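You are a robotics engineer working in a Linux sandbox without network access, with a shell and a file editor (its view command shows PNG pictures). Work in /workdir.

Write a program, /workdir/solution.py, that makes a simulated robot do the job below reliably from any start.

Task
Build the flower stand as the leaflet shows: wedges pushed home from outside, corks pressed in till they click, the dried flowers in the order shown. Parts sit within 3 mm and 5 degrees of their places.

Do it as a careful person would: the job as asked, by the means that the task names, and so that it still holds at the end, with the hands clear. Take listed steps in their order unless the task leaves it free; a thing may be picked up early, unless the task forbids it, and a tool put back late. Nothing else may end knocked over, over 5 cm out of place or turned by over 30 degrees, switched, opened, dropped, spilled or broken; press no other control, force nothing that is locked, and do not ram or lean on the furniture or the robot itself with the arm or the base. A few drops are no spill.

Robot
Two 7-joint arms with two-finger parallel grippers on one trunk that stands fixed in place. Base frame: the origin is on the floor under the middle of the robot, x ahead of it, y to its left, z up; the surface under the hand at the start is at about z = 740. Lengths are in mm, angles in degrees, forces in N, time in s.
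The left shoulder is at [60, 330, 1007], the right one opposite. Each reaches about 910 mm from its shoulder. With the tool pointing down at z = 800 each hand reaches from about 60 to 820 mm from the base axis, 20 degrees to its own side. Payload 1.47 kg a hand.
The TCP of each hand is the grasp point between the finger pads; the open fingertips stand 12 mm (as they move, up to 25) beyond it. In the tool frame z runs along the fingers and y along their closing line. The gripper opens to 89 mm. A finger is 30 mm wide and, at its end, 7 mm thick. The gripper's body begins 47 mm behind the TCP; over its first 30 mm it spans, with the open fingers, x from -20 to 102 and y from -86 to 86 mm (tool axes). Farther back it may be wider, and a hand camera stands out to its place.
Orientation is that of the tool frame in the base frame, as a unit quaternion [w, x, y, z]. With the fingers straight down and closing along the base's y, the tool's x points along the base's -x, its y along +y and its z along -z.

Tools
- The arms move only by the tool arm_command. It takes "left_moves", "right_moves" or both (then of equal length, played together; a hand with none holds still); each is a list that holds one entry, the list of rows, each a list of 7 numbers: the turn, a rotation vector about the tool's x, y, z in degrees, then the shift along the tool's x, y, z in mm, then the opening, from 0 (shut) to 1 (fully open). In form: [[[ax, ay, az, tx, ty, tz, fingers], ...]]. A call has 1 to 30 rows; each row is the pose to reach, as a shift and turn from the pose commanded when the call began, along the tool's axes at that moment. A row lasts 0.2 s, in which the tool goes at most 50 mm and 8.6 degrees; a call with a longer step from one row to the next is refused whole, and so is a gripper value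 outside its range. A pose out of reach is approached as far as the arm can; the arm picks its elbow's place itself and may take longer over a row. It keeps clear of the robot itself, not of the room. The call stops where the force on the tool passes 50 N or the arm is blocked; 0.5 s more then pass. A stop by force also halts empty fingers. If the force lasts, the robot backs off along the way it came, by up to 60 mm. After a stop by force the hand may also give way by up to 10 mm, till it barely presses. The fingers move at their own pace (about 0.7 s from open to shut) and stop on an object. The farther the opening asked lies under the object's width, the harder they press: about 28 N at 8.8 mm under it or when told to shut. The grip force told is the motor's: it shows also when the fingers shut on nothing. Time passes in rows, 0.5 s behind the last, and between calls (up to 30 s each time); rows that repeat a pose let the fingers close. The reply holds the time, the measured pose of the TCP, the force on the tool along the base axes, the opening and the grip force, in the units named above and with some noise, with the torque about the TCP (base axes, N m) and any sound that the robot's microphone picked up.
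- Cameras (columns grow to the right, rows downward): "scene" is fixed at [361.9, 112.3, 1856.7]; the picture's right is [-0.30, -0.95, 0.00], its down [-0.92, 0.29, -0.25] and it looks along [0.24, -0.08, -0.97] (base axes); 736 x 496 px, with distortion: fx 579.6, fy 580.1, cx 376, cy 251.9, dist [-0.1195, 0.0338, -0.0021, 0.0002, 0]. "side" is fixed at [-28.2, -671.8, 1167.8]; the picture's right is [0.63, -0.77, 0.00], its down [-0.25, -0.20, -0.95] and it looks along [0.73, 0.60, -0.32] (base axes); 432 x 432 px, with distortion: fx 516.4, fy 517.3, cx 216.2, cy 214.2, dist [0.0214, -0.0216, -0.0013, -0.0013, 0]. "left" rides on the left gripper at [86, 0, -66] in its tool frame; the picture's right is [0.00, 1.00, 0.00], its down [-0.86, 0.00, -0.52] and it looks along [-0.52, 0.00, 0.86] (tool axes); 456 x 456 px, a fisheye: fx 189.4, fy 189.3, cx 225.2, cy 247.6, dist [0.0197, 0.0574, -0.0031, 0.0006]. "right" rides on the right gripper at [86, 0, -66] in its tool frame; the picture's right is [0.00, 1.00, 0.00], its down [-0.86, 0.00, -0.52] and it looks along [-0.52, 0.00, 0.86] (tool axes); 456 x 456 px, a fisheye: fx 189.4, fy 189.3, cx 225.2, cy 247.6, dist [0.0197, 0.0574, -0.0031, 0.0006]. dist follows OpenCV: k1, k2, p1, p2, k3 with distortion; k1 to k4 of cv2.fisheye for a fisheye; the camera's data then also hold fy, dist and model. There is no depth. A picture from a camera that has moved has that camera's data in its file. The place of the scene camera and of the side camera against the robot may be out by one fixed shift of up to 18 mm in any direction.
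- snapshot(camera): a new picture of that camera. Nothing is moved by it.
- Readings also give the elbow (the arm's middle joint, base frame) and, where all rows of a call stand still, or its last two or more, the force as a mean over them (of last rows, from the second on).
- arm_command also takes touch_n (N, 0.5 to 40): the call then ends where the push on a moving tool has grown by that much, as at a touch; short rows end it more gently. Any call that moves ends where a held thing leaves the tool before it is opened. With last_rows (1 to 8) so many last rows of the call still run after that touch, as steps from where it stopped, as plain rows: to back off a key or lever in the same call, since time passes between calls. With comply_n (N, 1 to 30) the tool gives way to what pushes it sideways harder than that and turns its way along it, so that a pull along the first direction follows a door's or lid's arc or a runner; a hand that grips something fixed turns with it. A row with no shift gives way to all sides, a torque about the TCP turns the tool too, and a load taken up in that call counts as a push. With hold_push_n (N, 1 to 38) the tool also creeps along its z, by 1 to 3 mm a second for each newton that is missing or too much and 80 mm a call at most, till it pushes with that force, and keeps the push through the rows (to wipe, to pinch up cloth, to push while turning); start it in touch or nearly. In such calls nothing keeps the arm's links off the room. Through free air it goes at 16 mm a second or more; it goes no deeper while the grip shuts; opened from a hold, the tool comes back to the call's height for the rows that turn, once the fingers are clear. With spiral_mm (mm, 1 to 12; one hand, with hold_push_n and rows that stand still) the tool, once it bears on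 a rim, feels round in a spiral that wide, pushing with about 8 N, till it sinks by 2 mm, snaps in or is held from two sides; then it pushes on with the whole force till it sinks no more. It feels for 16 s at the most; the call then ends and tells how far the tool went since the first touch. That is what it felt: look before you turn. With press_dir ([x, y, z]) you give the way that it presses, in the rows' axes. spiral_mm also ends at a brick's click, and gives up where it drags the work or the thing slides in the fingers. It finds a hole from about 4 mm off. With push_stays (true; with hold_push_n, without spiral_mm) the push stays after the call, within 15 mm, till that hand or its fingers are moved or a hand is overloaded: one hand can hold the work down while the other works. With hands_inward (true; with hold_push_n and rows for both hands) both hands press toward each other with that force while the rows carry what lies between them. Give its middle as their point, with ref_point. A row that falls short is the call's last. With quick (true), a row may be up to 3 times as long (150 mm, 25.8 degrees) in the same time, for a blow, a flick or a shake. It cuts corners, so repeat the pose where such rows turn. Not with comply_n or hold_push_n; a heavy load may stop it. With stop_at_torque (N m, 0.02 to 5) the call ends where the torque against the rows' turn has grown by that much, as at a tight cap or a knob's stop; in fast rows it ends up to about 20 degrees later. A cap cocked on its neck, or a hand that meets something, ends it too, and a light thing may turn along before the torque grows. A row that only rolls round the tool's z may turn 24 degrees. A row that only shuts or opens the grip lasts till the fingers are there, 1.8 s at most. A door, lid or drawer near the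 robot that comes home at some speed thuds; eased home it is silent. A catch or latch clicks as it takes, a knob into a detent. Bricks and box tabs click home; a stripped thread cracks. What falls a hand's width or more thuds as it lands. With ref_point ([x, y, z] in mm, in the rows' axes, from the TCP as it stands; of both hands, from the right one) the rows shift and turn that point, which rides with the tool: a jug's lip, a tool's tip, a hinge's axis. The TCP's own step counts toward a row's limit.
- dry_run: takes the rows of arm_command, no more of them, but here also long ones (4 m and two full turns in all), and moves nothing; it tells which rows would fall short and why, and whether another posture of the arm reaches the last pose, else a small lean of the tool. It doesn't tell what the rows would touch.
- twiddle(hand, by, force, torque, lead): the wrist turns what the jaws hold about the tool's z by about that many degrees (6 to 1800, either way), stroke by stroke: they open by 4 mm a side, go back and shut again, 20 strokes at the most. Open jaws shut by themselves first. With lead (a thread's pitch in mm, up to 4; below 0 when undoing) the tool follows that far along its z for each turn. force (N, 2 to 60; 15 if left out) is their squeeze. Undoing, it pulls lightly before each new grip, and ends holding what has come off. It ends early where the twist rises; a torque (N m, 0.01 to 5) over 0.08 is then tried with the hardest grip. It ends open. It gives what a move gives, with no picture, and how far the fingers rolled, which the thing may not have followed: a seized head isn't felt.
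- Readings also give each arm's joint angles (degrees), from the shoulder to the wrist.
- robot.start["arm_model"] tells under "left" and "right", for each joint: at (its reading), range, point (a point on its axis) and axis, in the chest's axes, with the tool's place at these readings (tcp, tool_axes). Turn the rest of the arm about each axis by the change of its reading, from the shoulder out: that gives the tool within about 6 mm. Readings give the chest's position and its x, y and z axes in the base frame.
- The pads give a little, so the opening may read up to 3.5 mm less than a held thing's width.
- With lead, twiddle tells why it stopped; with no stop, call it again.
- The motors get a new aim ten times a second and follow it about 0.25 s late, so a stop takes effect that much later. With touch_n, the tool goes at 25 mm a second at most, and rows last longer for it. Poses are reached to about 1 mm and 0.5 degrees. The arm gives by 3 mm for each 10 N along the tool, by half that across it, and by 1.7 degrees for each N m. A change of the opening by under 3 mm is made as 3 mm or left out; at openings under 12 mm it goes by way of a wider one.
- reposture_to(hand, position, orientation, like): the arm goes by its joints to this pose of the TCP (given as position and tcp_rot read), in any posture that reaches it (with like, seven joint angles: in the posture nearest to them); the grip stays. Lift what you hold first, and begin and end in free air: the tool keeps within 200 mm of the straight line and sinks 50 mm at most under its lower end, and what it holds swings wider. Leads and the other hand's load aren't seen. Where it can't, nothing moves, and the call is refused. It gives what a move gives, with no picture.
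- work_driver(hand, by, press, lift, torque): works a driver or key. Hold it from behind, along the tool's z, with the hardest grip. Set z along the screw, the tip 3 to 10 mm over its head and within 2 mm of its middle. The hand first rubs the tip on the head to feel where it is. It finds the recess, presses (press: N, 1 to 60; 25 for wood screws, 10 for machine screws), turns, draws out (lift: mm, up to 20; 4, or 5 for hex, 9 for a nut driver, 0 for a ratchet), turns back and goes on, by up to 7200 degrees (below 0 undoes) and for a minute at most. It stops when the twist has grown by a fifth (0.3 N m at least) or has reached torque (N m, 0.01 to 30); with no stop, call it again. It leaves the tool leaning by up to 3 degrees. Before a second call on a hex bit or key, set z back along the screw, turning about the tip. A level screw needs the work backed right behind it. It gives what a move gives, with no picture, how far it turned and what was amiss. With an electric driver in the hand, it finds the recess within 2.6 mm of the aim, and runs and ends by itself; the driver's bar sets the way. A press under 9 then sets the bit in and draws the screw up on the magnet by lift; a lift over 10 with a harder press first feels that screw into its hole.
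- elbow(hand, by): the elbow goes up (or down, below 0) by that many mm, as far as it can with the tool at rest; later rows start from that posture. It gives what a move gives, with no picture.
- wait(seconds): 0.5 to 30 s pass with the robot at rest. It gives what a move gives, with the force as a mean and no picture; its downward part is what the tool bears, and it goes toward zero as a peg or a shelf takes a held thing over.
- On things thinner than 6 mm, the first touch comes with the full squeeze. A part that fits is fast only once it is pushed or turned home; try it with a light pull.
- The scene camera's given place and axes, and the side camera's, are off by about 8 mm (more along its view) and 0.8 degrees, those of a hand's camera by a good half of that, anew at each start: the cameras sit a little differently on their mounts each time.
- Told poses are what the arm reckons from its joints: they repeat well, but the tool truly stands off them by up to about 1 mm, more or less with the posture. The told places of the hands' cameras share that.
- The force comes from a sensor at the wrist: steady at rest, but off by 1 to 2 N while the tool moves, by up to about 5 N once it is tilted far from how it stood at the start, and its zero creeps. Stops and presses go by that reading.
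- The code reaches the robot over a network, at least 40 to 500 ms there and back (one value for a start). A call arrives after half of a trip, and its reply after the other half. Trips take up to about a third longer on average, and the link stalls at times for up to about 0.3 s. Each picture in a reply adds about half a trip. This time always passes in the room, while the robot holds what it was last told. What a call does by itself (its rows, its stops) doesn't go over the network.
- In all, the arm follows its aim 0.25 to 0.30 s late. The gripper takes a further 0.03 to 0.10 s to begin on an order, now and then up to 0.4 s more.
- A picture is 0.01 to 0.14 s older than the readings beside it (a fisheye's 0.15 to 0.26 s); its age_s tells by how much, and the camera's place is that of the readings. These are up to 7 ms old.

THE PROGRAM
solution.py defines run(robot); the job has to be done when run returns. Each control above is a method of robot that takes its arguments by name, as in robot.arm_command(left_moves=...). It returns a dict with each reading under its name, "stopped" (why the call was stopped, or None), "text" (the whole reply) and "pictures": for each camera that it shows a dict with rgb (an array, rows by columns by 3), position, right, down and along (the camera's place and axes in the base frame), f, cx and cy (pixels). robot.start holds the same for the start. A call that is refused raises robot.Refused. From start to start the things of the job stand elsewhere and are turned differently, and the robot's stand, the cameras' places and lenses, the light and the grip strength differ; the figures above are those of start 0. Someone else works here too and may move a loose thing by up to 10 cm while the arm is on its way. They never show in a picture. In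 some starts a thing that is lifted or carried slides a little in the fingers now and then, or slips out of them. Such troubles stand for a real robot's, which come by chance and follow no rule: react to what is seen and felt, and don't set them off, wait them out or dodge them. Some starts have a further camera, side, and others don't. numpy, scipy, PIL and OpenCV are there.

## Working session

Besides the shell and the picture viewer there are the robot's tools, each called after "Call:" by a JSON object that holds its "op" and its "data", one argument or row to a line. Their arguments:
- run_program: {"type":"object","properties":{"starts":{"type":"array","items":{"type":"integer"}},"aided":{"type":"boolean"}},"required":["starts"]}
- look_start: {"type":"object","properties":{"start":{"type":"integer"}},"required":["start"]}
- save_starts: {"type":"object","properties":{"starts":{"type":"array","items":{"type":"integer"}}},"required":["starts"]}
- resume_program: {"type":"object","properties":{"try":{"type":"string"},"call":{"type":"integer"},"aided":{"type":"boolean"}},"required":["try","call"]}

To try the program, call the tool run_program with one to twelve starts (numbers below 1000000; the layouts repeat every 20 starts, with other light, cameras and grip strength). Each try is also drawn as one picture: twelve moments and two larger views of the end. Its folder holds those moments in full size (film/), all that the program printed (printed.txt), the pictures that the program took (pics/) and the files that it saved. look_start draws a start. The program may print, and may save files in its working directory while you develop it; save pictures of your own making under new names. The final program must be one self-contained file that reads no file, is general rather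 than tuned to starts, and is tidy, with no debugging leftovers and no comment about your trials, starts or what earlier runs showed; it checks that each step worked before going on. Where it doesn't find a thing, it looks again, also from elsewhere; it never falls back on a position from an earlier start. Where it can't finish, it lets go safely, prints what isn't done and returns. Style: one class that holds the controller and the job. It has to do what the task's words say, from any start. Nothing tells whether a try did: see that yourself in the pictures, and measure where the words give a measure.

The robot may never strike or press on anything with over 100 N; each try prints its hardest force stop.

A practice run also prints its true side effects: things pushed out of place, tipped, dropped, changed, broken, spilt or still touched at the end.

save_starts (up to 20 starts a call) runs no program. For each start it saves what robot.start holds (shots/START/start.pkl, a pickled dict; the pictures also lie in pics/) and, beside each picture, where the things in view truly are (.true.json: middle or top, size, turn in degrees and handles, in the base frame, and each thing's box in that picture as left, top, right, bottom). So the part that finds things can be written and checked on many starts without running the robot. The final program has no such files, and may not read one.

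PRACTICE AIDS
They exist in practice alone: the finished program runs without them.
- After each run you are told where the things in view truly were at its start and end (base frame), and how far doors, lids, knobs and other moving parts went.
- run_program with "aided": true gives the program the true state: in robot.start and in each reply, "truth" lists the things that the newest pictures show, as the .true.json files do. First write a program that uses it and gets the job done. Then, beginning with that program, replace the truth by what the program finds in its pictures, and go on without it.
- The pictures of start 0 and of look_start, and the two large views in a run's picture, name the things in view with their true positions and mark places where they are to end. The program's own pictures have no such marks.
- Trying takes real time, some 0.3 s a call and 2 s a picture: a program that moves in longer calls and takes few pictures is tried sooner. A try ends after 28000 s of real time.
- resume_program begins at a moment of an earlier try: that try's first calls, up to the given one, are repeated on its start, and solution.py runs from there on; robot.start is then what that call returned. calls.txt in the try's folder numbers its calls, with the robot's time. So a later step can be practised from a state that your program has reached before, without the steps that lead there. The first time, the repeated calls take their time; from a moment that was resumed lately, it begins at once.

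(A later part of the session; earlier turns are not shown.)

```bash
cd /workdir; cat src/50_world.py src/52_track.py src/80_dbg.py
```

```text
    # ------------------------------------------------------------ keeping track of where things are

    def known(self, *left_out):
        return [thing for thing in self.things if thing.pose is not None and not among(thing, left_out)]

    def of_kind(self, kind):
        return [thing for thing in self.things if thing.kind == kind]

    def stand(self):
        """The plinth and all that has been put on it."""
        return [self.plinth, *[thing for thing in self.things if thing.seat is not None]]

    def search_points(self, kind, around, reach):
        """A grid of the points within reach of a place that a thing of that kind might fill."""
        model = SHAPES[kind]
        heights = {round(level + z - carry(rest, model.corners)[:, 2].min()) for rest in model.rests
                   for level in model.levels[:2] for z in [carry(rest, model.middle)[2]]}
        if kind in ('post', 'tube'):
            heights |= {25, 80}
        if reach < 400 and kind not in FLAT_THINGS:
            heights |= {30, 45, 60, 80, 100, 120, 135}
        step = np.clip(model.span / 6, 4, 12)
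        points = np.stack(np.meshgrid(self.edge + np.arange(10, 480, step), np.arange(-700, 600, step),
                                      TABLE + np.array(sorted(heights))), -1).reshape(-1, 3)
        return points[norm(points[:, :2] - around[:2]) < reach].astype(np.float32)

    def find_lost(self, views, around, reach, kinds=KIT):
        """Searches the views, within reach of a place, for the things whose whereabouts are unknown."""
        for view in views:
            self.cover(view, self.known())
        for kind in dict.fromkeys(kinds):
            lost = [thing for thing in self.of_kind(kind) if thing.pose is None]
            found = self.as_laid_out(kind, views) if lost and kind in LAID_OUT else []
            if lost and not found:
                found = self.search(kind, len(lost), views, self.known(), self.search_points(kind, around, reach))
            for thing, match in zip(lost, found):
                thing.pose, thing.level = match.pose, match.level

    def as_laid_out(self, kind, views):
        """The thing in its place on the tray, if the views show it there."""
        holder, places = LAID_OUT[kind]
        holder, fits = self.of_kind(holder)[0], []
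        for place in places * (holder.pose is not None):
            thing = Record(kind=kind, shape=SHAPES[kind], pose=holder.pose @ place, level=kind not in FLOWERS)
            if thing.level:
                free, stages = freedom([thing], thing.pose, (1, 0.6, 0.1), (0.1, 0.05, 0.5)), STAGES[2:]
            else:
                free, stages = freedom([thing], thing.pose @ shift(z=25), 0.3, (2, 2, 0.1)), STAGES
            fits.append(self.rate(thing, self.best_views(views, self.middle(thing), 5), free, stages, self.known()))
            self.log('laid out', kind, 'fill %.2f edges %.2f' % (thing.fill, thing.edges))  #DBG
        found = sorted([thing for thing in fits if thing.edges > 0.22 and (thing.fill > 0.2 or kind == 'sign')],
                       key=lambda thing: -thing.score)[:1]
        for view in views:
            self.cover(view, found, afresh=False)
        return found

    def calibrate(self, views):
        """Finds the large things and, by them, how the cameras truly sit on the hands."""
        self.find_edge(views)
        for hand in HANDS:
            self.balance_white(hand, [view for view in views if view.hand == hand])
        for self.sure, kinds, stages in ((0.0, LARGE_THINGS[:2], [(reach, True) for reach in (12, 10, 8, 6, 4, 3)]),
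                                         (0.4, LARGE_THINGS, [(reach, False) for reach in (5, 4, 3, 2, 2, 1.5)])):
            for thing in self.things:
                thing.pose = None
            self.find_lost(views, np.zeros(3), np.inf, kinds)
            mounts = [freedom([view for view in views if view.hand == hand], None, 6, 0.7) for hand in HANDS]
            shakes = [freedom([view], None, 0.3, 0.08) for view in views]
            places = [freedom([thing], thing.pose, (8, 8, 0.05), (0.02, 0.02, 3)) for thing in self.known()]
            self.fit(self.known(), views, mounts + shakes + places, stages)
            for hand, mount in zip(HANDS, mounts):
                self.mounts[hand] = self.mounts[hand] @ mount.motion
            self.find_edge(views)

    def lose(self, thing):
        thing.last, thing.was = self.middle(thing), thing.pose
        thing.pose, thing.seat, thing.clear = None, None, False

    def look(self, hand):
        picture = self.robot.snapshot(camera=hand)['pictures'][hand]
        return self.take_view(hand, picture)

    def look_from(self, hand, tool):
        self.travel(hand, tool)
        return self.look(hand)

    def survey(self):
        """Looks over the whole table with both hands for all that is lost, each time from other places."""
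        if self.surveys == 6:
            raise LookupError(', '.join(thing.kind for thing in self.things if thing.pose is None) + ' not found')
        self.surveys += 1
        views = [self.take_view(hand, picture) for hand, picture in self.state.get('pictures', {}).items()
                 if hand in HANDS]
        for hand, side in zip(HANDS, (1, -1)):
            self.openings[hand] = WIDEST
            for offset in SURVEY_ROUND * (1, side, 1) + (self.surveys > 1) * self.random.uniform(-50, 50, (5, 3)) * (1, 1, 0):
                tool = tool_pose(SURVEYED[hand] + offset, heading(-offset), 6) @ shift(-86, 0, 66)
                if self.postures(hand, [tool])[1][0] < np.inf:
                    views.append(self.look_from(hand, tool))
        self.keep('survey', views)  #DBG
        if self.plinth.pose is None and not self.stand()[1:]:
            self.calibrate(views)
        self.recheck(views)
        self.find_lost(views, np.zeros(3), np.inf)
        for thing in self.things:
            if thing.pose is None and 'tray' in thing.kind:
                thing.pose = thing.was
        self.note_seats()
        self.report('survey', self.things)  #DBG

    def recheck(self, views):
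        """Loses those things that the views show not to be where they were."""
        for thing in self.obstacles():
            if not among(thing, self.stand()) and self.fill(thing, views) < -0.2:
                self.log('gone', thing.kind, self.fill(thing, views))  #DBG
                self.lose(thing)

    def inspect(self, place):
        """Looks closely at a place, from three sides, for the things that are lost."""
        place = np.minimum(place, (np.inf, np.inf, max(TABLE, self.relief(self.obstacles())[-1].ravel()[cells(place)]) + 30))
        hand, tools = self.vantages(HANDS, place, 3)
        views = [self.look_from(hand, tool) for tool in tools]
        self.keep('inspect', views, place=place)  #DBG
        self.recheck(views)
        lost = [thing for thing in self.things if thing.pose is None]
        self.find_lost(views, place, 140, [thing.kind for thing in lost
                                           if thing.last is not None and norm((thing.last - place)[:2]) < 140])
        for thing in lost:
            thing.clear = thing.pose is not None and norm(self.middle(thing) - place) < 60
            if thing.pose is not None or thing.last is not None and norm((thing.last - place)[:2]) < 60:
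                thing.last = None
        self.note_seats()
        self.report('inspect', lost)  #DBG

    def confirm(self, thing, view):
        """Fits a thing anew just before it is taken, and makes sure that it still is where it was."""
        before, others = thing.pose, self.known(thing)
        if thing.level:
            free = freedom([thing], pose(self.middle(thing)), (2.5, 2.5, 0.3), (0.03, 0.03, 3))
        elif thing.kind in FLOWERS:
            free = freedom([thing], thing.pose @ shift(z=25), 0.7, (1, 1, 0.1))
        else:
            free = freedom([thing], pose(self.middle(thing)), 1, 1)
        self.keep('confirm', [view], thing=thing)  #DBG
        samples = self.fit([thing], [view], [free], STAGES if thing.shape.colour != 'slate' else FINE_STAGES, others)
        thing.edges, thing.fill = self.agreement(samples, [thing]), self.fill(thing, [view])
        self.log('confirm', thing.kind, 'edges %.2f fill %.2f moved %.1f' % (thing.edges, thing.fill, apart(before, thing.pose)))  #DBG
        self.report('confirm', [thing])  #DBG
        doubtful = thing.edges < (0.3 if thing.fill < -0.1 else 0.18)
        if doubtful or norm(carry(before, thing.shape.middle) - self.middle(thing)) > 4:
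            self.lose(thing)
            self.recheck([view])
            raise RuntimeError(f'the {thing.kind} is not where it was')

    # ------------------------------------------------------------ keeping track of the stand

    def nominal(self, kind, seat, short=0.0):
        """The pose of a part in its seat, or so far short of it, by the plinth alone."""
        return self.plinth.pose @ STEPS[kind].seats[seat] @ pose(short * unit(STEPS[kind].entry))

    def holder(self, kind, seat):
        """The part of the stand that takes a part in this seat."""
        return min([thing for thing in self.stand() if thing.kind == STEPS[kind].into] or [self.plinth],
                   key=lambda thing: apart(thing.pose, self.nominal(kind, seat)))

    def seat_pose(self, kind, seat, short=0.0):
        """The pose of a part in its seat, or so far short of it, by the part that takes it."""
        holder = self.holder(kind, seat)
        off = pose() if holder is self.plinth else holder.pose @ inverse(self.nominal(holder.kind, holder.seat))
        return off @ self.nominal(kind, seat, short)

    def free_seats(self, kind):
        return [seat for seat in range(len(STEPS[kind].seats)) if all(thing.seat != seat for thing in self.of_kind(kind))]

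    def note_seats(self):
        """Counts those things to the stand that were found in a seat."""
        for thing in self.obstacles():
            if thing.kind in STEPS and thing.seat is None and self.plinth.pose is not None:
                for seat in self.free_seats(thing.kind):
                    off = inverse(self.nominal(thing.kind, seat)) @ thing.pose
                    slack = 9 if thing.kind in ('wedge', 'tube', *FLOWERS) else 4.5
                    if norm(carry(off, thing.shape.middle) - thing.shape.middle) < slack and off[2, 2] > 0.99:
                        thing.seat, thing.pose = seat, self.nominal(thing.kind, seat)

    def fit_stand(self, place, views, stages, taken=None):
        """Fits the stand to the views from this pose of the plinth, and with it the load if it is taken so."""
        parts, before = self.stand(), [thing.pose for thing in self.things]
        self.plinth.pose = pose((*place[:2, 3], TABLE)) @ turn(Z, heading(place[:, 0]))
        for thing in parts[1:]:
            thing.pose = self.nominal(thing.kind, thing.seat, 7 * (thing.kind == 'wedge' and not thing.home))
        freedoms = [freedom(parts, self.plinth.pose, (4, 4, 0.5), (0.15, 0.15, 3))]
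        freedoms += [freedom([thing], thing.pose, *STEPS[thing.kind].slack) for thing in parts[1:]]
        freedoms += [freedom([view], None, 0.7, 0.15) for view in views[1:]]
        if taken is not None:
            thing, tool = self.load.thing, self.tool(self.load.hand)
            thing.pose, parts = tool @ inverse(taken), parts + [thing]
            freedoms.append(freedom([thing], tool @ shift(z=15), (0.6, 0.4, 0.6), (0.3, 0.5, 0.3)))
        samples = self.fit(parts, views, freedoms, stages, self.known(*parts))
        result = Record(score=self.agreement(samples, parts), parts=parts, poses=[thing.pose for thing in parts],
                        edges=[self.agreement(samples, [thing]) for thing in parts], taken=taken,
                        seen=[sum(edges.trust.sum() for edges in samples if edges.thing is thing) for thing in parts])
        for thing, old in zip(self.things, before):
            thing.pose = old
        return result

    def search_stand(self, views):
        """The pose of the plinth, some way from where it was, in which the whole stand best matches the views."""
        parts, poses = self.stand()[:7], self.plinth.pose[None]
        for view in views:
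            self.cover(view, [])
        for size, count in ((70, 1500), (25, 100), (10, 50), (4, 50)):
            steps = size * self.random.normal(size=(count * len(poses), 3))
            poses = np.repeat(poses, count, 0) @ motions(steps * (1, 1, 0), steps * (0, 0, 0.4))
            gains = sum(self.silhouette(thing.shape, poses @ inverse(self.plinth.pose) @ thing.pose, views, 2)[0]
                        for thing in parts)
            poses = poses[np.argsort(-gains)[:6]]
        return poses[0]

    def slid_grasp(self, views, stages):
        """How the load sits in the hand if it is free to have slid and swung between the fingers."""
        thing, tool = Record(**vars(self.load.thing)), self.tool(self.load.hand)
        free = freedom([thing], tool @ shift(z=15), (4, 0.4, 4), (0.4, 8, 0.4))
        self.fit([thing], views, [free], stages, self.obstacles())
        return inverse(thing.pose) @ tool

    def sight(self, views, *guesses):
        """Finds the stand, and what a hand holds, precisely; the first view's camera counts as true."""
        self.keep('sight', views, guesses=guesses)  #DBG
        start, taken = self.plinth.pose, self.load.taken if self.load else None
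        fits = [self.fit_stand(place, views, FINE_STAGES, taken) for place in (start, *guesses)]
        for searching in (False, True):
            best = max(fits, key=lambda fit: fit.score)
            if not searching or best.score < 0.4:
                place = self.fit_stand(self.search_stand(views) if searching else start, views, WIDE_STAGES).poses[0]
                fits.append(self.fit_stand(place, views, FINE_STAGES, taken))
                fits[-1].score -= 0.01
        best = max(fits, key=lambda fit: fit.score)
        if self.load and (len(views) > 1 or self.load.thing.kind not in FLOWERS):
            slid = max((self.fit_stand(best.poses[0], views, FINE_STAGES, self.slid_grasp(views, stages))
                        for stages in (WIDE_STAGES, SHADE_STAGES)), key=lambda fit: fit.edges[-1])
            self.log('slid', '%.2f %.2f' % (best.edges[-1], slid.edges[-1]), (slid.poses[-1] - best.poses[-1])[:3, 3].round(1), turn_between(best.poses[-1], slid.poses[-1]).round(1))  #DBG
            best = slid if slid.edges[-1] > best.edges[-1] + 0.2 and slid.seen[-1] > 15 else best
        self.log('sight', ' '.join('%.2f' % fit.score for fit in fits), 'SLID' * (best.taken is not taken), 'moved %.1f' % apart(start, best.poses[0]), ' '.join('%s %.2f/%d' % (thing.kind[:4], e, n) for thing, e, n in zip(best.parts, best.edges, best.seen)))  #DBG
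        if best.score < 0.25:
            raise RuntimeError('the stand is not to be made out')
        for thing, place, edges, seen in zip(best.parts, best.poses, best.edges, best.seen):
            thing.pose, thing.edges, thing.seen = place, edges, seen
        if self.load:
            self.load.grasp.pose, self.load.taken = inverse(best.poses[-1]) @ self.tool(self.load.hand), best.taken
        self.report('sight', [best.parts[0], best.parts[-1]])  #DBG

    def is_missing(self, thing, views, closely):
        """Whether the views speak against a part being in its seat; glass is too faint there to tell."""
        fill = self.fill(thing, views)
        if thing.kind == 'tube' or not closely:
            return thing.kind != 'tube' and fill < -0.45 and thing.edges < 0.2
        return (fill < (-0.1 if thing.edges < 0.3 else -0.45)
                or thing.kind == 'post' and thing.edges < 0.18 and thing.seen > 25)

    def check_seated(self, things, views):
        """Makes sure that these parts are to be seen in their seats."""
        self.sight(views)
        self.log('check', ' '.join('%s %.2f/%.2f' % (thing.kind[:4], thing.edges, self.fill(thing, views)) for thing in things))  #DBG
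        missing = [thing for thing in things if self.is_missing(thing, views, len(things) == 1)]
        for thing in missing:
            self.lose(thing)
        if missing:
            raise RuntimeError(f'the {missing[0].kind} is not in its seat')

    def log(self, *words):
        if not hasattr(self, 'file'):
            self.file = open('log.txt', 'w')
        print('%6.1f' % self.state['time'], *words, file=self.file, flush=True)

    def after_call(self, control, arguments):
        s = self.state
        self.calls = getattr(self, 'calls', 0) + 1
        hand = arguments.get('hand') or [k for k in arguments if k.endswith('_moves')][0][:-6]
        rows = arguments.get(hand + '_moves', [[]])[0]
        extra = {k: v for k, v in arguments.items() if k in ('touch_n', 'hold_push_n', 'spiral_mm')}
        tool = self.tool(hand)
        self.log('   #%d' % self.calls, hand[0], 'rows%d' % len(rows) if rows else 'repost', *['%s=%s' % kv for kv in extra.items()], np.round(tool[:3, 3], 1), 'lean %.0f' % np.degrees(np.arccos(np.clip(-tool[2, 2], -1, 1))), 'J', np.round(self.joints(hand)).astype(int), 'F', s[hand + '_wrist_force'], 'T', s.get(hand + '_wrist_torque'), 'w', self.width(hand), (s['stopped'] or '')[:110], s.get('heard') or '')

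    def look(self, hand):
        reply = self.robot.snapshot(camera=hand)
        self.calls = getattr(self, 'calls', 0) + 1
        view = self.take_view(hand, reply['pictures'][hand])
        view.call, view.width = self.calls, self.width(hand)
        tr = reply.get('truth') or []
        tr = tr['things'] if isinstance(tr, dict) and 'things' in tr else tr
        if isinstance(tr, dict):
            tr = [t for v in tr.values() for t in (v['things'] if isinstance(v, dict) else v)]
        view.truth = tr
        self.log('   #%d' % self.calls, 'look', hand)
        return view

    def keep(self, tag, views, **more):
        import pickle
        if not hasattr(self, 'kept'):
            self.kept, self.count = open('kept.pkl', 'wb'), 0
        self.count += 1
        self.truth = [t for view in views for t in getattr(view, 'truth', [])]
        strip = lambda t: {k: v for k, v in vars(t).items() if k != 'shape'}
        index = lambda thing: [thing is t for t in self.things].index(True)
        if 'thing' in more:
            more['thing'] = index(more['thing'])
        pickle.dump(dict(tag=tag, n=self.count, more=more, things=[strip(t) for t in self.things], edge=self.edge, mounts=self.mounts, whites=self.whites,
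                         state={k: v for k, v in self.state.items() if k not in ('pictures', 'truth')}, openings=self.openings,
                         load=self.load and dict(thing=index(self.load.thing), hand=self.load.hand, taken=self.load.taken, grasp=vars(self.load.grasp), handicap=self.load.handicap),
                         views=[dict(hand=v.hand, call=getattr(v, 'call', 0), tool=v.gripper.pose, width=getattr(v, 'width', 89), truth=getattr(v, 'truth', []),
                                     lens={k: x for k, x in v.lens.items() if k != 'rgb'}) for v in views]), self.kept)
        self.kept.flush()
        self.log('  keep', self.count, tag)

    def report(self, tag, things):
        names = {'plinth': 'stand plinth', 'post': 'stepped post', 'tube': 'glass tube', 'sign': 'slate sign', **{f: f + ' stem' for f in FLOWERS}}
        words = []
        for thing in things:
            if thing.pose is None:
                words.append(thing.kind + ' LOST')
                continue
            corners = thing.shape.corners
            centre, tilt = carry(thing.pose, (corners.min(0) + corners.max(0)) / 2), np.degrees(np.arccos(np.clip(thing.pose[2, 2], -1, 1)))
            word = '%s (%.1f %.1f %.1f) y%.0f t%.0f%s' % (thing.kind, *centre, heading(thing.pose[:, 0]), tilt, 'L' if thing.level else '')
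            true = [t for t in self.truth if t['name'] == names.get(thing.kind, thing.kind)]
            if true:
                t = min(true, key=lambda t: norm(centre - t['centre']))
                n = 360 / len(thing.shape.symmetries)
                word += ' ERR[%.1f %.1f %.1f y%.0f t%.0f]' % (*(centre - t['centre']), (heading(thing.pose[:, 0]) - t['yaw'] + n / 2) % n - n / 2 if n > 20 and tilt < 45 else 0, tilt - t['tilt'])
            words.append(word)
        self.log(' ', tag, ' | '.join(words))
```

```bash
cd /workdir; cat src/45_find.py; cat tmp/ed.py; cat m2.sh; ls runs | tail -15; cat tmp/ref.py
```

```text
    # ------------------------------------------------------------ searching pictures for things

    def cover(self, view, things, afresh=True):
        """Marks in the view how far away known things are, and which colour they account for."""
        eye, rays = view.pose[:3, 3], (self.rays[view.hand] @ view.pose[:3, :3].T).reshape(-1, 3)
        if afresh:
            to_table = (TABLE - eye[2]) / np.minimum(rays[:, 2], -1e-3)
            view.range = np.where(rays.any(1), self.depth(eye, rays, [view.gripper], 2.0), 0)
            beyond = eye[0] + to_table * rays[:, 0] < self.edge + 10
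            view.accounted = {colour: beyond & (colour in ('oak', 'walnut', 'slate', 'cream')) for colour in COLOURS}
        for thing in things:
            depth = self.depth(eye, rays, [thing], 2.0)
            view.range = np.minimum(view.range, depth + 4)
            view.accounted[thing.shape.colour] |= depth < np.inf

    def votes(self, view, colour, points):
        """Whether the view shows that colour at the points (1) or not (-1), and whether they are hidden from it."""
        rows, columns = view.rgb.shape[:2]
        pixels = self.project(view, points) + 0.5
        column = np.clip(pixels[..., 0], 0, columns - 1).astype(np.int32)
        row = np.clip(pixels[..., 1], 0, rows - 1).astype(np.int32)
        coarse = (row >> 1) * self.rays[view.hand].shape[1] + (column >> 1)
        distance = norm(points - view.pose[:3, 3].astype(points.dtype))
        seen, sharpness = view.range[coarse] > distance, np.minimum(1, 300 / distance) ** 4
        vote = self.colour_map(view, colour)[row, column]
        return sharpness * np.where(seen & ~(view.accounted[colour][coarse] & (vote > 0)), vote, 0), sharpness * ~seen

    def silhouette(self, model, poses, views, step=1):
        """For each pose, how much more of the thing's area shows its colour than not, and how much of it counts."""
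        poses, (gain, counted) = poses.astype(np.float32), np.zeros((2, len(poses)))
        points = carry_all(poses, model.faces.points[::step].astype(np.float32))
        normals = step * model.faces.normals[::step].astype(np.float32) @ poses[:, :3, :3].transpose(0, 2, 1)
        for view in views:
            areas = np.maximum(dot(normals, unit(view.pose[:3, 3].astype(np.float32) - points)), 0)
            vote, hidden = self.votes(view, model.colour, points)
            gain += dot(areas, vote - 0.1 * hidden)
            counted += dot(areas, np.abs(vote))
        return gain, counted

    def coloured_points(self, colour, views, points):
        """Those of the points at which the views agree on that colour."""
        votes = np.array([self.votes(view, colour, points)[0] for view in views])
        return points[votes.sum(0) > 0.3 * np.abs(votes).sum(0) + min(0.55, 0.25 * len(views))]

    def best_views(self, views, point, count):
        """The nearest views that have the point in the picture."""
        views = [view for view in views if self.in_picture(view, self.project(view, point))]
        return sorted(views, key=lambda view: norm(view.pose[:3, 3] - point))[:count]

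    def guess_poses(self, kind, rest, seeds, count):
        """Random poses in that way of resting which put some point of the thing on one of the seeds."""
        model, random = SHAPES[kind], self.random
        poses = motions(np.zeros((count, 3)), np.outer(random.uniform(0, 360, count), Z)) @ rest
        anchors = model.middle + 0.8 * (random.choice(model.faces.points, count) - model.middle)
        poses[:, :3, 3] = random.choice(seeds, count) - dot(poses[:, :3, :3], anchors[:, None])
        lowest = poses[:, 2, 3] + carry(rest, model.corners)[:, 2].min()
        level = TABLE + model.levels[np.abs(lowest[:, None] - TABLE - model.levels).argmin(1)]
        poses[:, 2, 3] += np.where((lowest < level + 10) | (kind in FLAT_THINGS), level - lowest, 0)
        return poses

    def sunk(self, kind, poses):
        """For each pose of a thing, how deep it would lie in the table or in the base of a tray."""
        corners = carry_all(poses, SHAPES[kind].corners)
        floor = np.full(corners.shape[:2], TABLE)
        for tray in self.known() * (kind not in LARGE_THINGS):
            if 'tray' in tray.kind:
                floor[(np.abs(carry(inverse(tray.pose), corners)[..., :2]) < (126, 116)).all(-1)] = TABLE + 8
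        return np.maximum(0, (floor - corners[..., 2]).max(1))

    def climb(self, kind, poses, views, sizes, tilting):
        """Improves each pose by random steps of falling size, for the thing's silhouette to match the views."""
        model, trials = SHAPES[kind], 20
        for size in sizes:
            steps = self.random.normal(size=(len(poses), trials, 6)) * self.random.random((len(poses), trials, 1))
            steps[:, 0] = steps[:, :trials // 2, 2:5] = 0
            steps = size * model.span * steps.reshape(-1, 6) * [1, 1, kind not in FLAT_THINGS, tilting, tilting, 1]
            tried = np.repeat(poses, trials, 0)
            middles = carry_all(tried, model.middle[None])[:, 0]
            tried[:, :3, 3] -= middles
            tried = motions(middles + steps[:, :3], steps[:, 3:] * 80 / model.span) @ tried
            tried[:, 2, 3] += self.sunk(kind, tried)
            gains = self.silhouette(model, tried, views, 2 if size > 0.1 else 1)[0].reshape(-1, trials)
            poses = tried[np.arange(len(poses)) * trials + gains.argmax(1)]
        order = np.argsort(-gains.max(1))
        return poses[order], gains.max(1)[order]

    @staticmethod
    def distinct(model, poses, share=0.5):
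        """The poses without those that are much like an earlier one."""
        kept = []
        for place in poses:
            corners = carry_all(place @ model.symmetries, model.corners)
            if all(norm(corners - carry(other, model.corners)).max(1).min() > share * model.span for other in kept):
                kept.append(place)
        return np.array(kept)

    def at_rest(self, kind, place, within):
        """The pose of rest on a level surface that is near this pose, if there is one."""
        model = SHAPES[kind]
        ups = (model.rests[:, None] @ model.symmetries)[..., 2, :3].reshape(-1, 3)
        if len(model.symmetries) > 2:
            ups = (model.rests @ turn(Z, 180 - heading(place[2])))[:, 2, :3]
        up = ups[np.argmax(ups @ place[2, :3])]
        if up @ place[2, :3] > np.cos(np.radians(6 + 150 / model.span)):
            place = about(carry(place, model.middle), tip_onto(place[:3, :3] @ up, Z)) @ place
            gaps = TABLE + model.levels - carry(place, model.corners)[:, 2].min()
            place = moved(place, Z * gaps[np.abs(gaps).argmin()])
            if np.abs(gaps).min() < within and self.sunk(kind, place[None])[0] < 3:
                return place
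        return None

    def rate(self, thing, views, free, stages, others):
        """Fits a thing to the views, and notes how well its edges and its colour then agree with them."""
        thing.edges = self.agreement(self.fit([thing], views, [free], stages, others), [thing])
        gain, counted = self.silhouette(thing.shape, thing.pose[None], views)
        thing.fill = gain[0] / (counted[0] + 30)
        thing.score = (thing.edges + 0.3 * thing.fill + 0.07 * thing.level - 0.15 * (thing.pose[2, 2] < -0.5)
                       - 0.15 * (self.sunk(thing.kind, thing.pose[None])[0] > 4))
        return thing

    def try_pose(self, kind, place, level, views, others):
        """Fits a thing to the views from this pose, level or free to tilt."""
        thing = Record(kind=kind, shape=SHAPES[kind], pose=place, level=level)
        shifts, turns = ((4, 4, 0.1), (0.03, 0.03, 6)) if level else (3, 6)
        stages = WIDE_STAGES if kind in LARGE_THINGS else COLOUR_STAGES if kind == 'tube' else STAGES
        return self.rate(thing, views, freedom([thing], pose(self.middle(thing)), shifts, turns), stages, others)

    def along_stalk(self, model, place, views):
        """The pose of a flower that lies with its head there, and its stalk where the views show a thin line."""
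        head = (model.neck + model.radius) / 2 * Z
        poses = motions(np.tile(carry(place, head), (240, 1)), np.outer(np.arange(0, 360, 1.5), Z))
        poses = poses @ model.rests[1] @ pose(-head)
        line = carry_all(poses, np.outer(np.linspace(5, model.neck - 5, 25), Z))
        beside, ridges = 5 * poses[:, None, :3, 1], 0
        for view in views:
            left, middle, right = (cv2.remap(view.shades, self.project(view, line + side * beside), None,
                                             cv2.INTER_LINEAR) for side in (-1, 0, 1))
            ridges += np.clip(dot(middle - left, middle - right), 0, 0.005).sum(1)
        return poses[np.argmax(ridges)]

    def best_fit(self, kind, seeds, views, others):
        """The pose in which a thing of that kind best accounts for the coloured points."""
        model, flat, poses = SHAPES[kind], kind in FLAT_THINGS, []
        for rest in model.rests:
            guesses = self.guess_poses(kind, rest, seeds, 300)
            poses += list(guesses[np.argsort(-self.silhouette(model, guesses, views, 3)[0])[:4]])
        poses, gains = self.climb(kind, np.array(poses), views, (0.35, 0.25, 0.2, 0.12), False)
        poses = self.distinct(model, poses[gains >= gains[0] - 0.5 * abs(gains[0])])[:6]
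        if kind in LARGE_THINGS:
            poses, gains = self.climb(kind, poses[:2], views, (0.25, 0.2, 0.15, 0.1, 0.1, 0.07, 0.05), False)
            place = self.at_rest(kind, poses[0], 12)
            fits = [self.try_pose(kind, poses[0] if place is None else place, place is not None, views, others)]
            fits += [self.try_pose(kind, fits[0].pose @ other, fits[0].level, views, others)
                     for other in LOOK_ALIKES[kind.split()[-1]]]
            if flat or max(thing.edges for thing in fits) > self.sure:
                return max(fits, key=lambda thing: thing.score)
        poses = self.distinct(model, [*poses, *[poses[0] @ about(model.middle, turn(axis, 180)) for axis in (X, Y, Z)]])
        poses, gains = self.climb(kind, poses, views, (0.2, 0.12, 0.08, 0.05), False)
        tilted, more = self.climb(kind, poses[:3], views, (0.25, 0.2, 0.15, 0.1, 0.07, 0.05), True)
        poses, gains, fits = np.r_[poses, tilted], np.r_[gains, more], []
        places = list(self.distinct(model, poses[gains >= gains.max() - 0.25 * abs(gains.max())], 0.25)[:8])
        places += [thing.was for thing in self.of_kind(kind) if thing.pose is None and thing.was is not None
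                   and norm(seeds - thing.last).min() < model.span]
        if kind in FLOWERS:
            places.append(self.along_stalk(model, places[0], views))
        for place in places:
            fits.append(self.try_pose(kind, place, False, views, others))
            place = self.at_rest(kind, fits[-1].pose, 5)
            if place is not None:
                fits.append(self.try_pose(kind, place, True, views, others))
        return max(fits, key=lambda thing: thing.score)

    def search(self, kind, count, views, known, points):
        """Looks among the points for so many things of a kind that are none of the known things."""
        model, found, doubtful = SHAPES[kind], [], []
        seeds = self.coloured_points(model.colour, views, points)
        for _ in range(count + 4):
            if len(found) == count or len(seeds) < 2:
                break
            crowd = cKDTree(seeds).query_ball_point(seeds, model.span, return_length=True)
            middle = seeds[np.argmax(crowd * np.interp(seeds[:, 0] - self.edge, (380, 460), (1, 0.1)))]
            near = norm(seeds - middle) < 1.2 * model.span
            chosen = self.best_views(views, middle.astype(float), 10 if kind in FLAT_THINGS else 6)
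            thing = self.best_fit(kind, seeds[near], chosen, [*known, *found])
            self.log('search', kind, len(seeds), near.sum(), carry(thing.pose, model.middle).round(1), 'fill %.2f edges %.2f' % (thing.fill, thing.edges), thing.level)  #DBG
            if thing.fill > 0.3 and thing.edges > self.sure:
                found.append(thing)
                for view in views:
                    self.cover(view, [thing], afresh=False)
                seeds = self.coloured_points(model.colour, views, seeds)
            else:
                doubtful += [thing] * bool(thing.fill > 0 and thing.edges + 0.1 * thing.fill > 0.8 * self.sure)
                seeds = seeds[~near]
        for thing in sorted(doubtful, key=lambda each: -each.score):
            if len(found) < count and all(norm(self.middle(thing) - self.middle(other)) > model.span for other in found):
                found.append(thing)
                for view in views:
                    self.cover(view, [thing], afresh=False)
        return found

    @staticmethod
    def middle(thing):
        return carry(thing.pose, thing.shape.middle)
def sub(f,a,b,n=1):
    f=f if '.' in f else __import__('glob').glob('/workdir/src/%s_*.py'%f)[0]
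    s=open(f).read(); assert s.count(a)>=1,(f,a); open(f,'w').write(s.replace(a,b) if n==0 else s.replace(a,b,n))
def cut(f,a,b,new):
    f=f if '.' in f else __import__('glob').glob('/workdir/src/%s_*.py'%f)[0]
    s=open(f).read(); i=s.index(a); j=s.index(b,i) if b else len(s); open(f,'w').write(s[:i]+new+s[j:])
#!/bin/bash
# m2.sh "options" starts...
o=$1; shift; a=(); b=(); i=0; for x in "$@"; do if ((i%2)); then b+=($x); else a+=($x); fi; ((i++)); done
python3 mock.py $o "${a[@]}" > tmp/o1.txt 2>&1 &
sleep 1; python3 mock.py $o "${b[@]}" > tmp/o2.txt 2>&1; wait; cat tmp/o1.txt tmp/o2.txt
008_start33
008_start37
008_start39
009_start21
009_start23
009_start27
009_start29
009_start34
009_start35
009_start36
009_start38
009_start42
009_start44
009_start50
009_start51
from replay import *
def case(s,t):
    L=[l for l in open(f'runs/009_start{s}/log.txt') if re.match(r'\s*[\d.]+ ',l) and float(l.split()[0])<=t]
    n=max(int(m[1]) for l in L for m in [re.search(r'keep (\d+) confirm',l)] if m)
    i=max(i for i,l in enumerate(L) if 'keep %d confirm'%n in l)
    plan=[l for l in L[:i] if 'PLAN' in l][-1]; m=re.search(r'PLAN ([a-z ]+) (left|right) seat (\w+) cost \S+ grasp (\d+)',plan)
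    b,views,k=restore(9,s,n); th=b.things[k['more']['thing']]; h=m[2]; g=GRASPS[th.kind][int(m[4])]
    for hh,(q,w) in logstate(9,s,t).items(): put(b,hh,q,w)
    b.load=Record(thing=th,hand=h,grasp=g,taken=g.pose,handicap=0); th.pose=b.tool(h)@inverse(g.pose); b.openings[h]=0
    mv=b.plan(th,0 if m[3]!='None' else 250)
    goal=b.aim(mv,norm(STEPS[th.kind].entry)) if mv.seat is not None else moved(mv.place@g.pose,25*Z)
    r=b.route(h,goal,True); P=r.across[:,:3,3]; d=unit(P[-1]-P[0]); u=np.clip((P-P[0])@d,0,norm(P[-1]-P[0]))
    print(s,th.kind,h,'plain',r.plain,'dev %.0f sink %.0f'%(norm(P-P[0]-u[:,None]*d).max(),min(P[0,2],P[-1,2])-P[:,2].min()),'near %.0f'%b.nearness(h,r.postures).min(),P[0].round(),P[-1].round(),r.postures[0].round(),r.like.round())
for s,t in ((27,170.8),(29,490.7),(42,592.6),(36,823.2),(44,651.3),(21,1045.8),(34,834.1),(23,401.7)):
    try: case(s,t)
    except Exception as e: print(s,repr(e))
```

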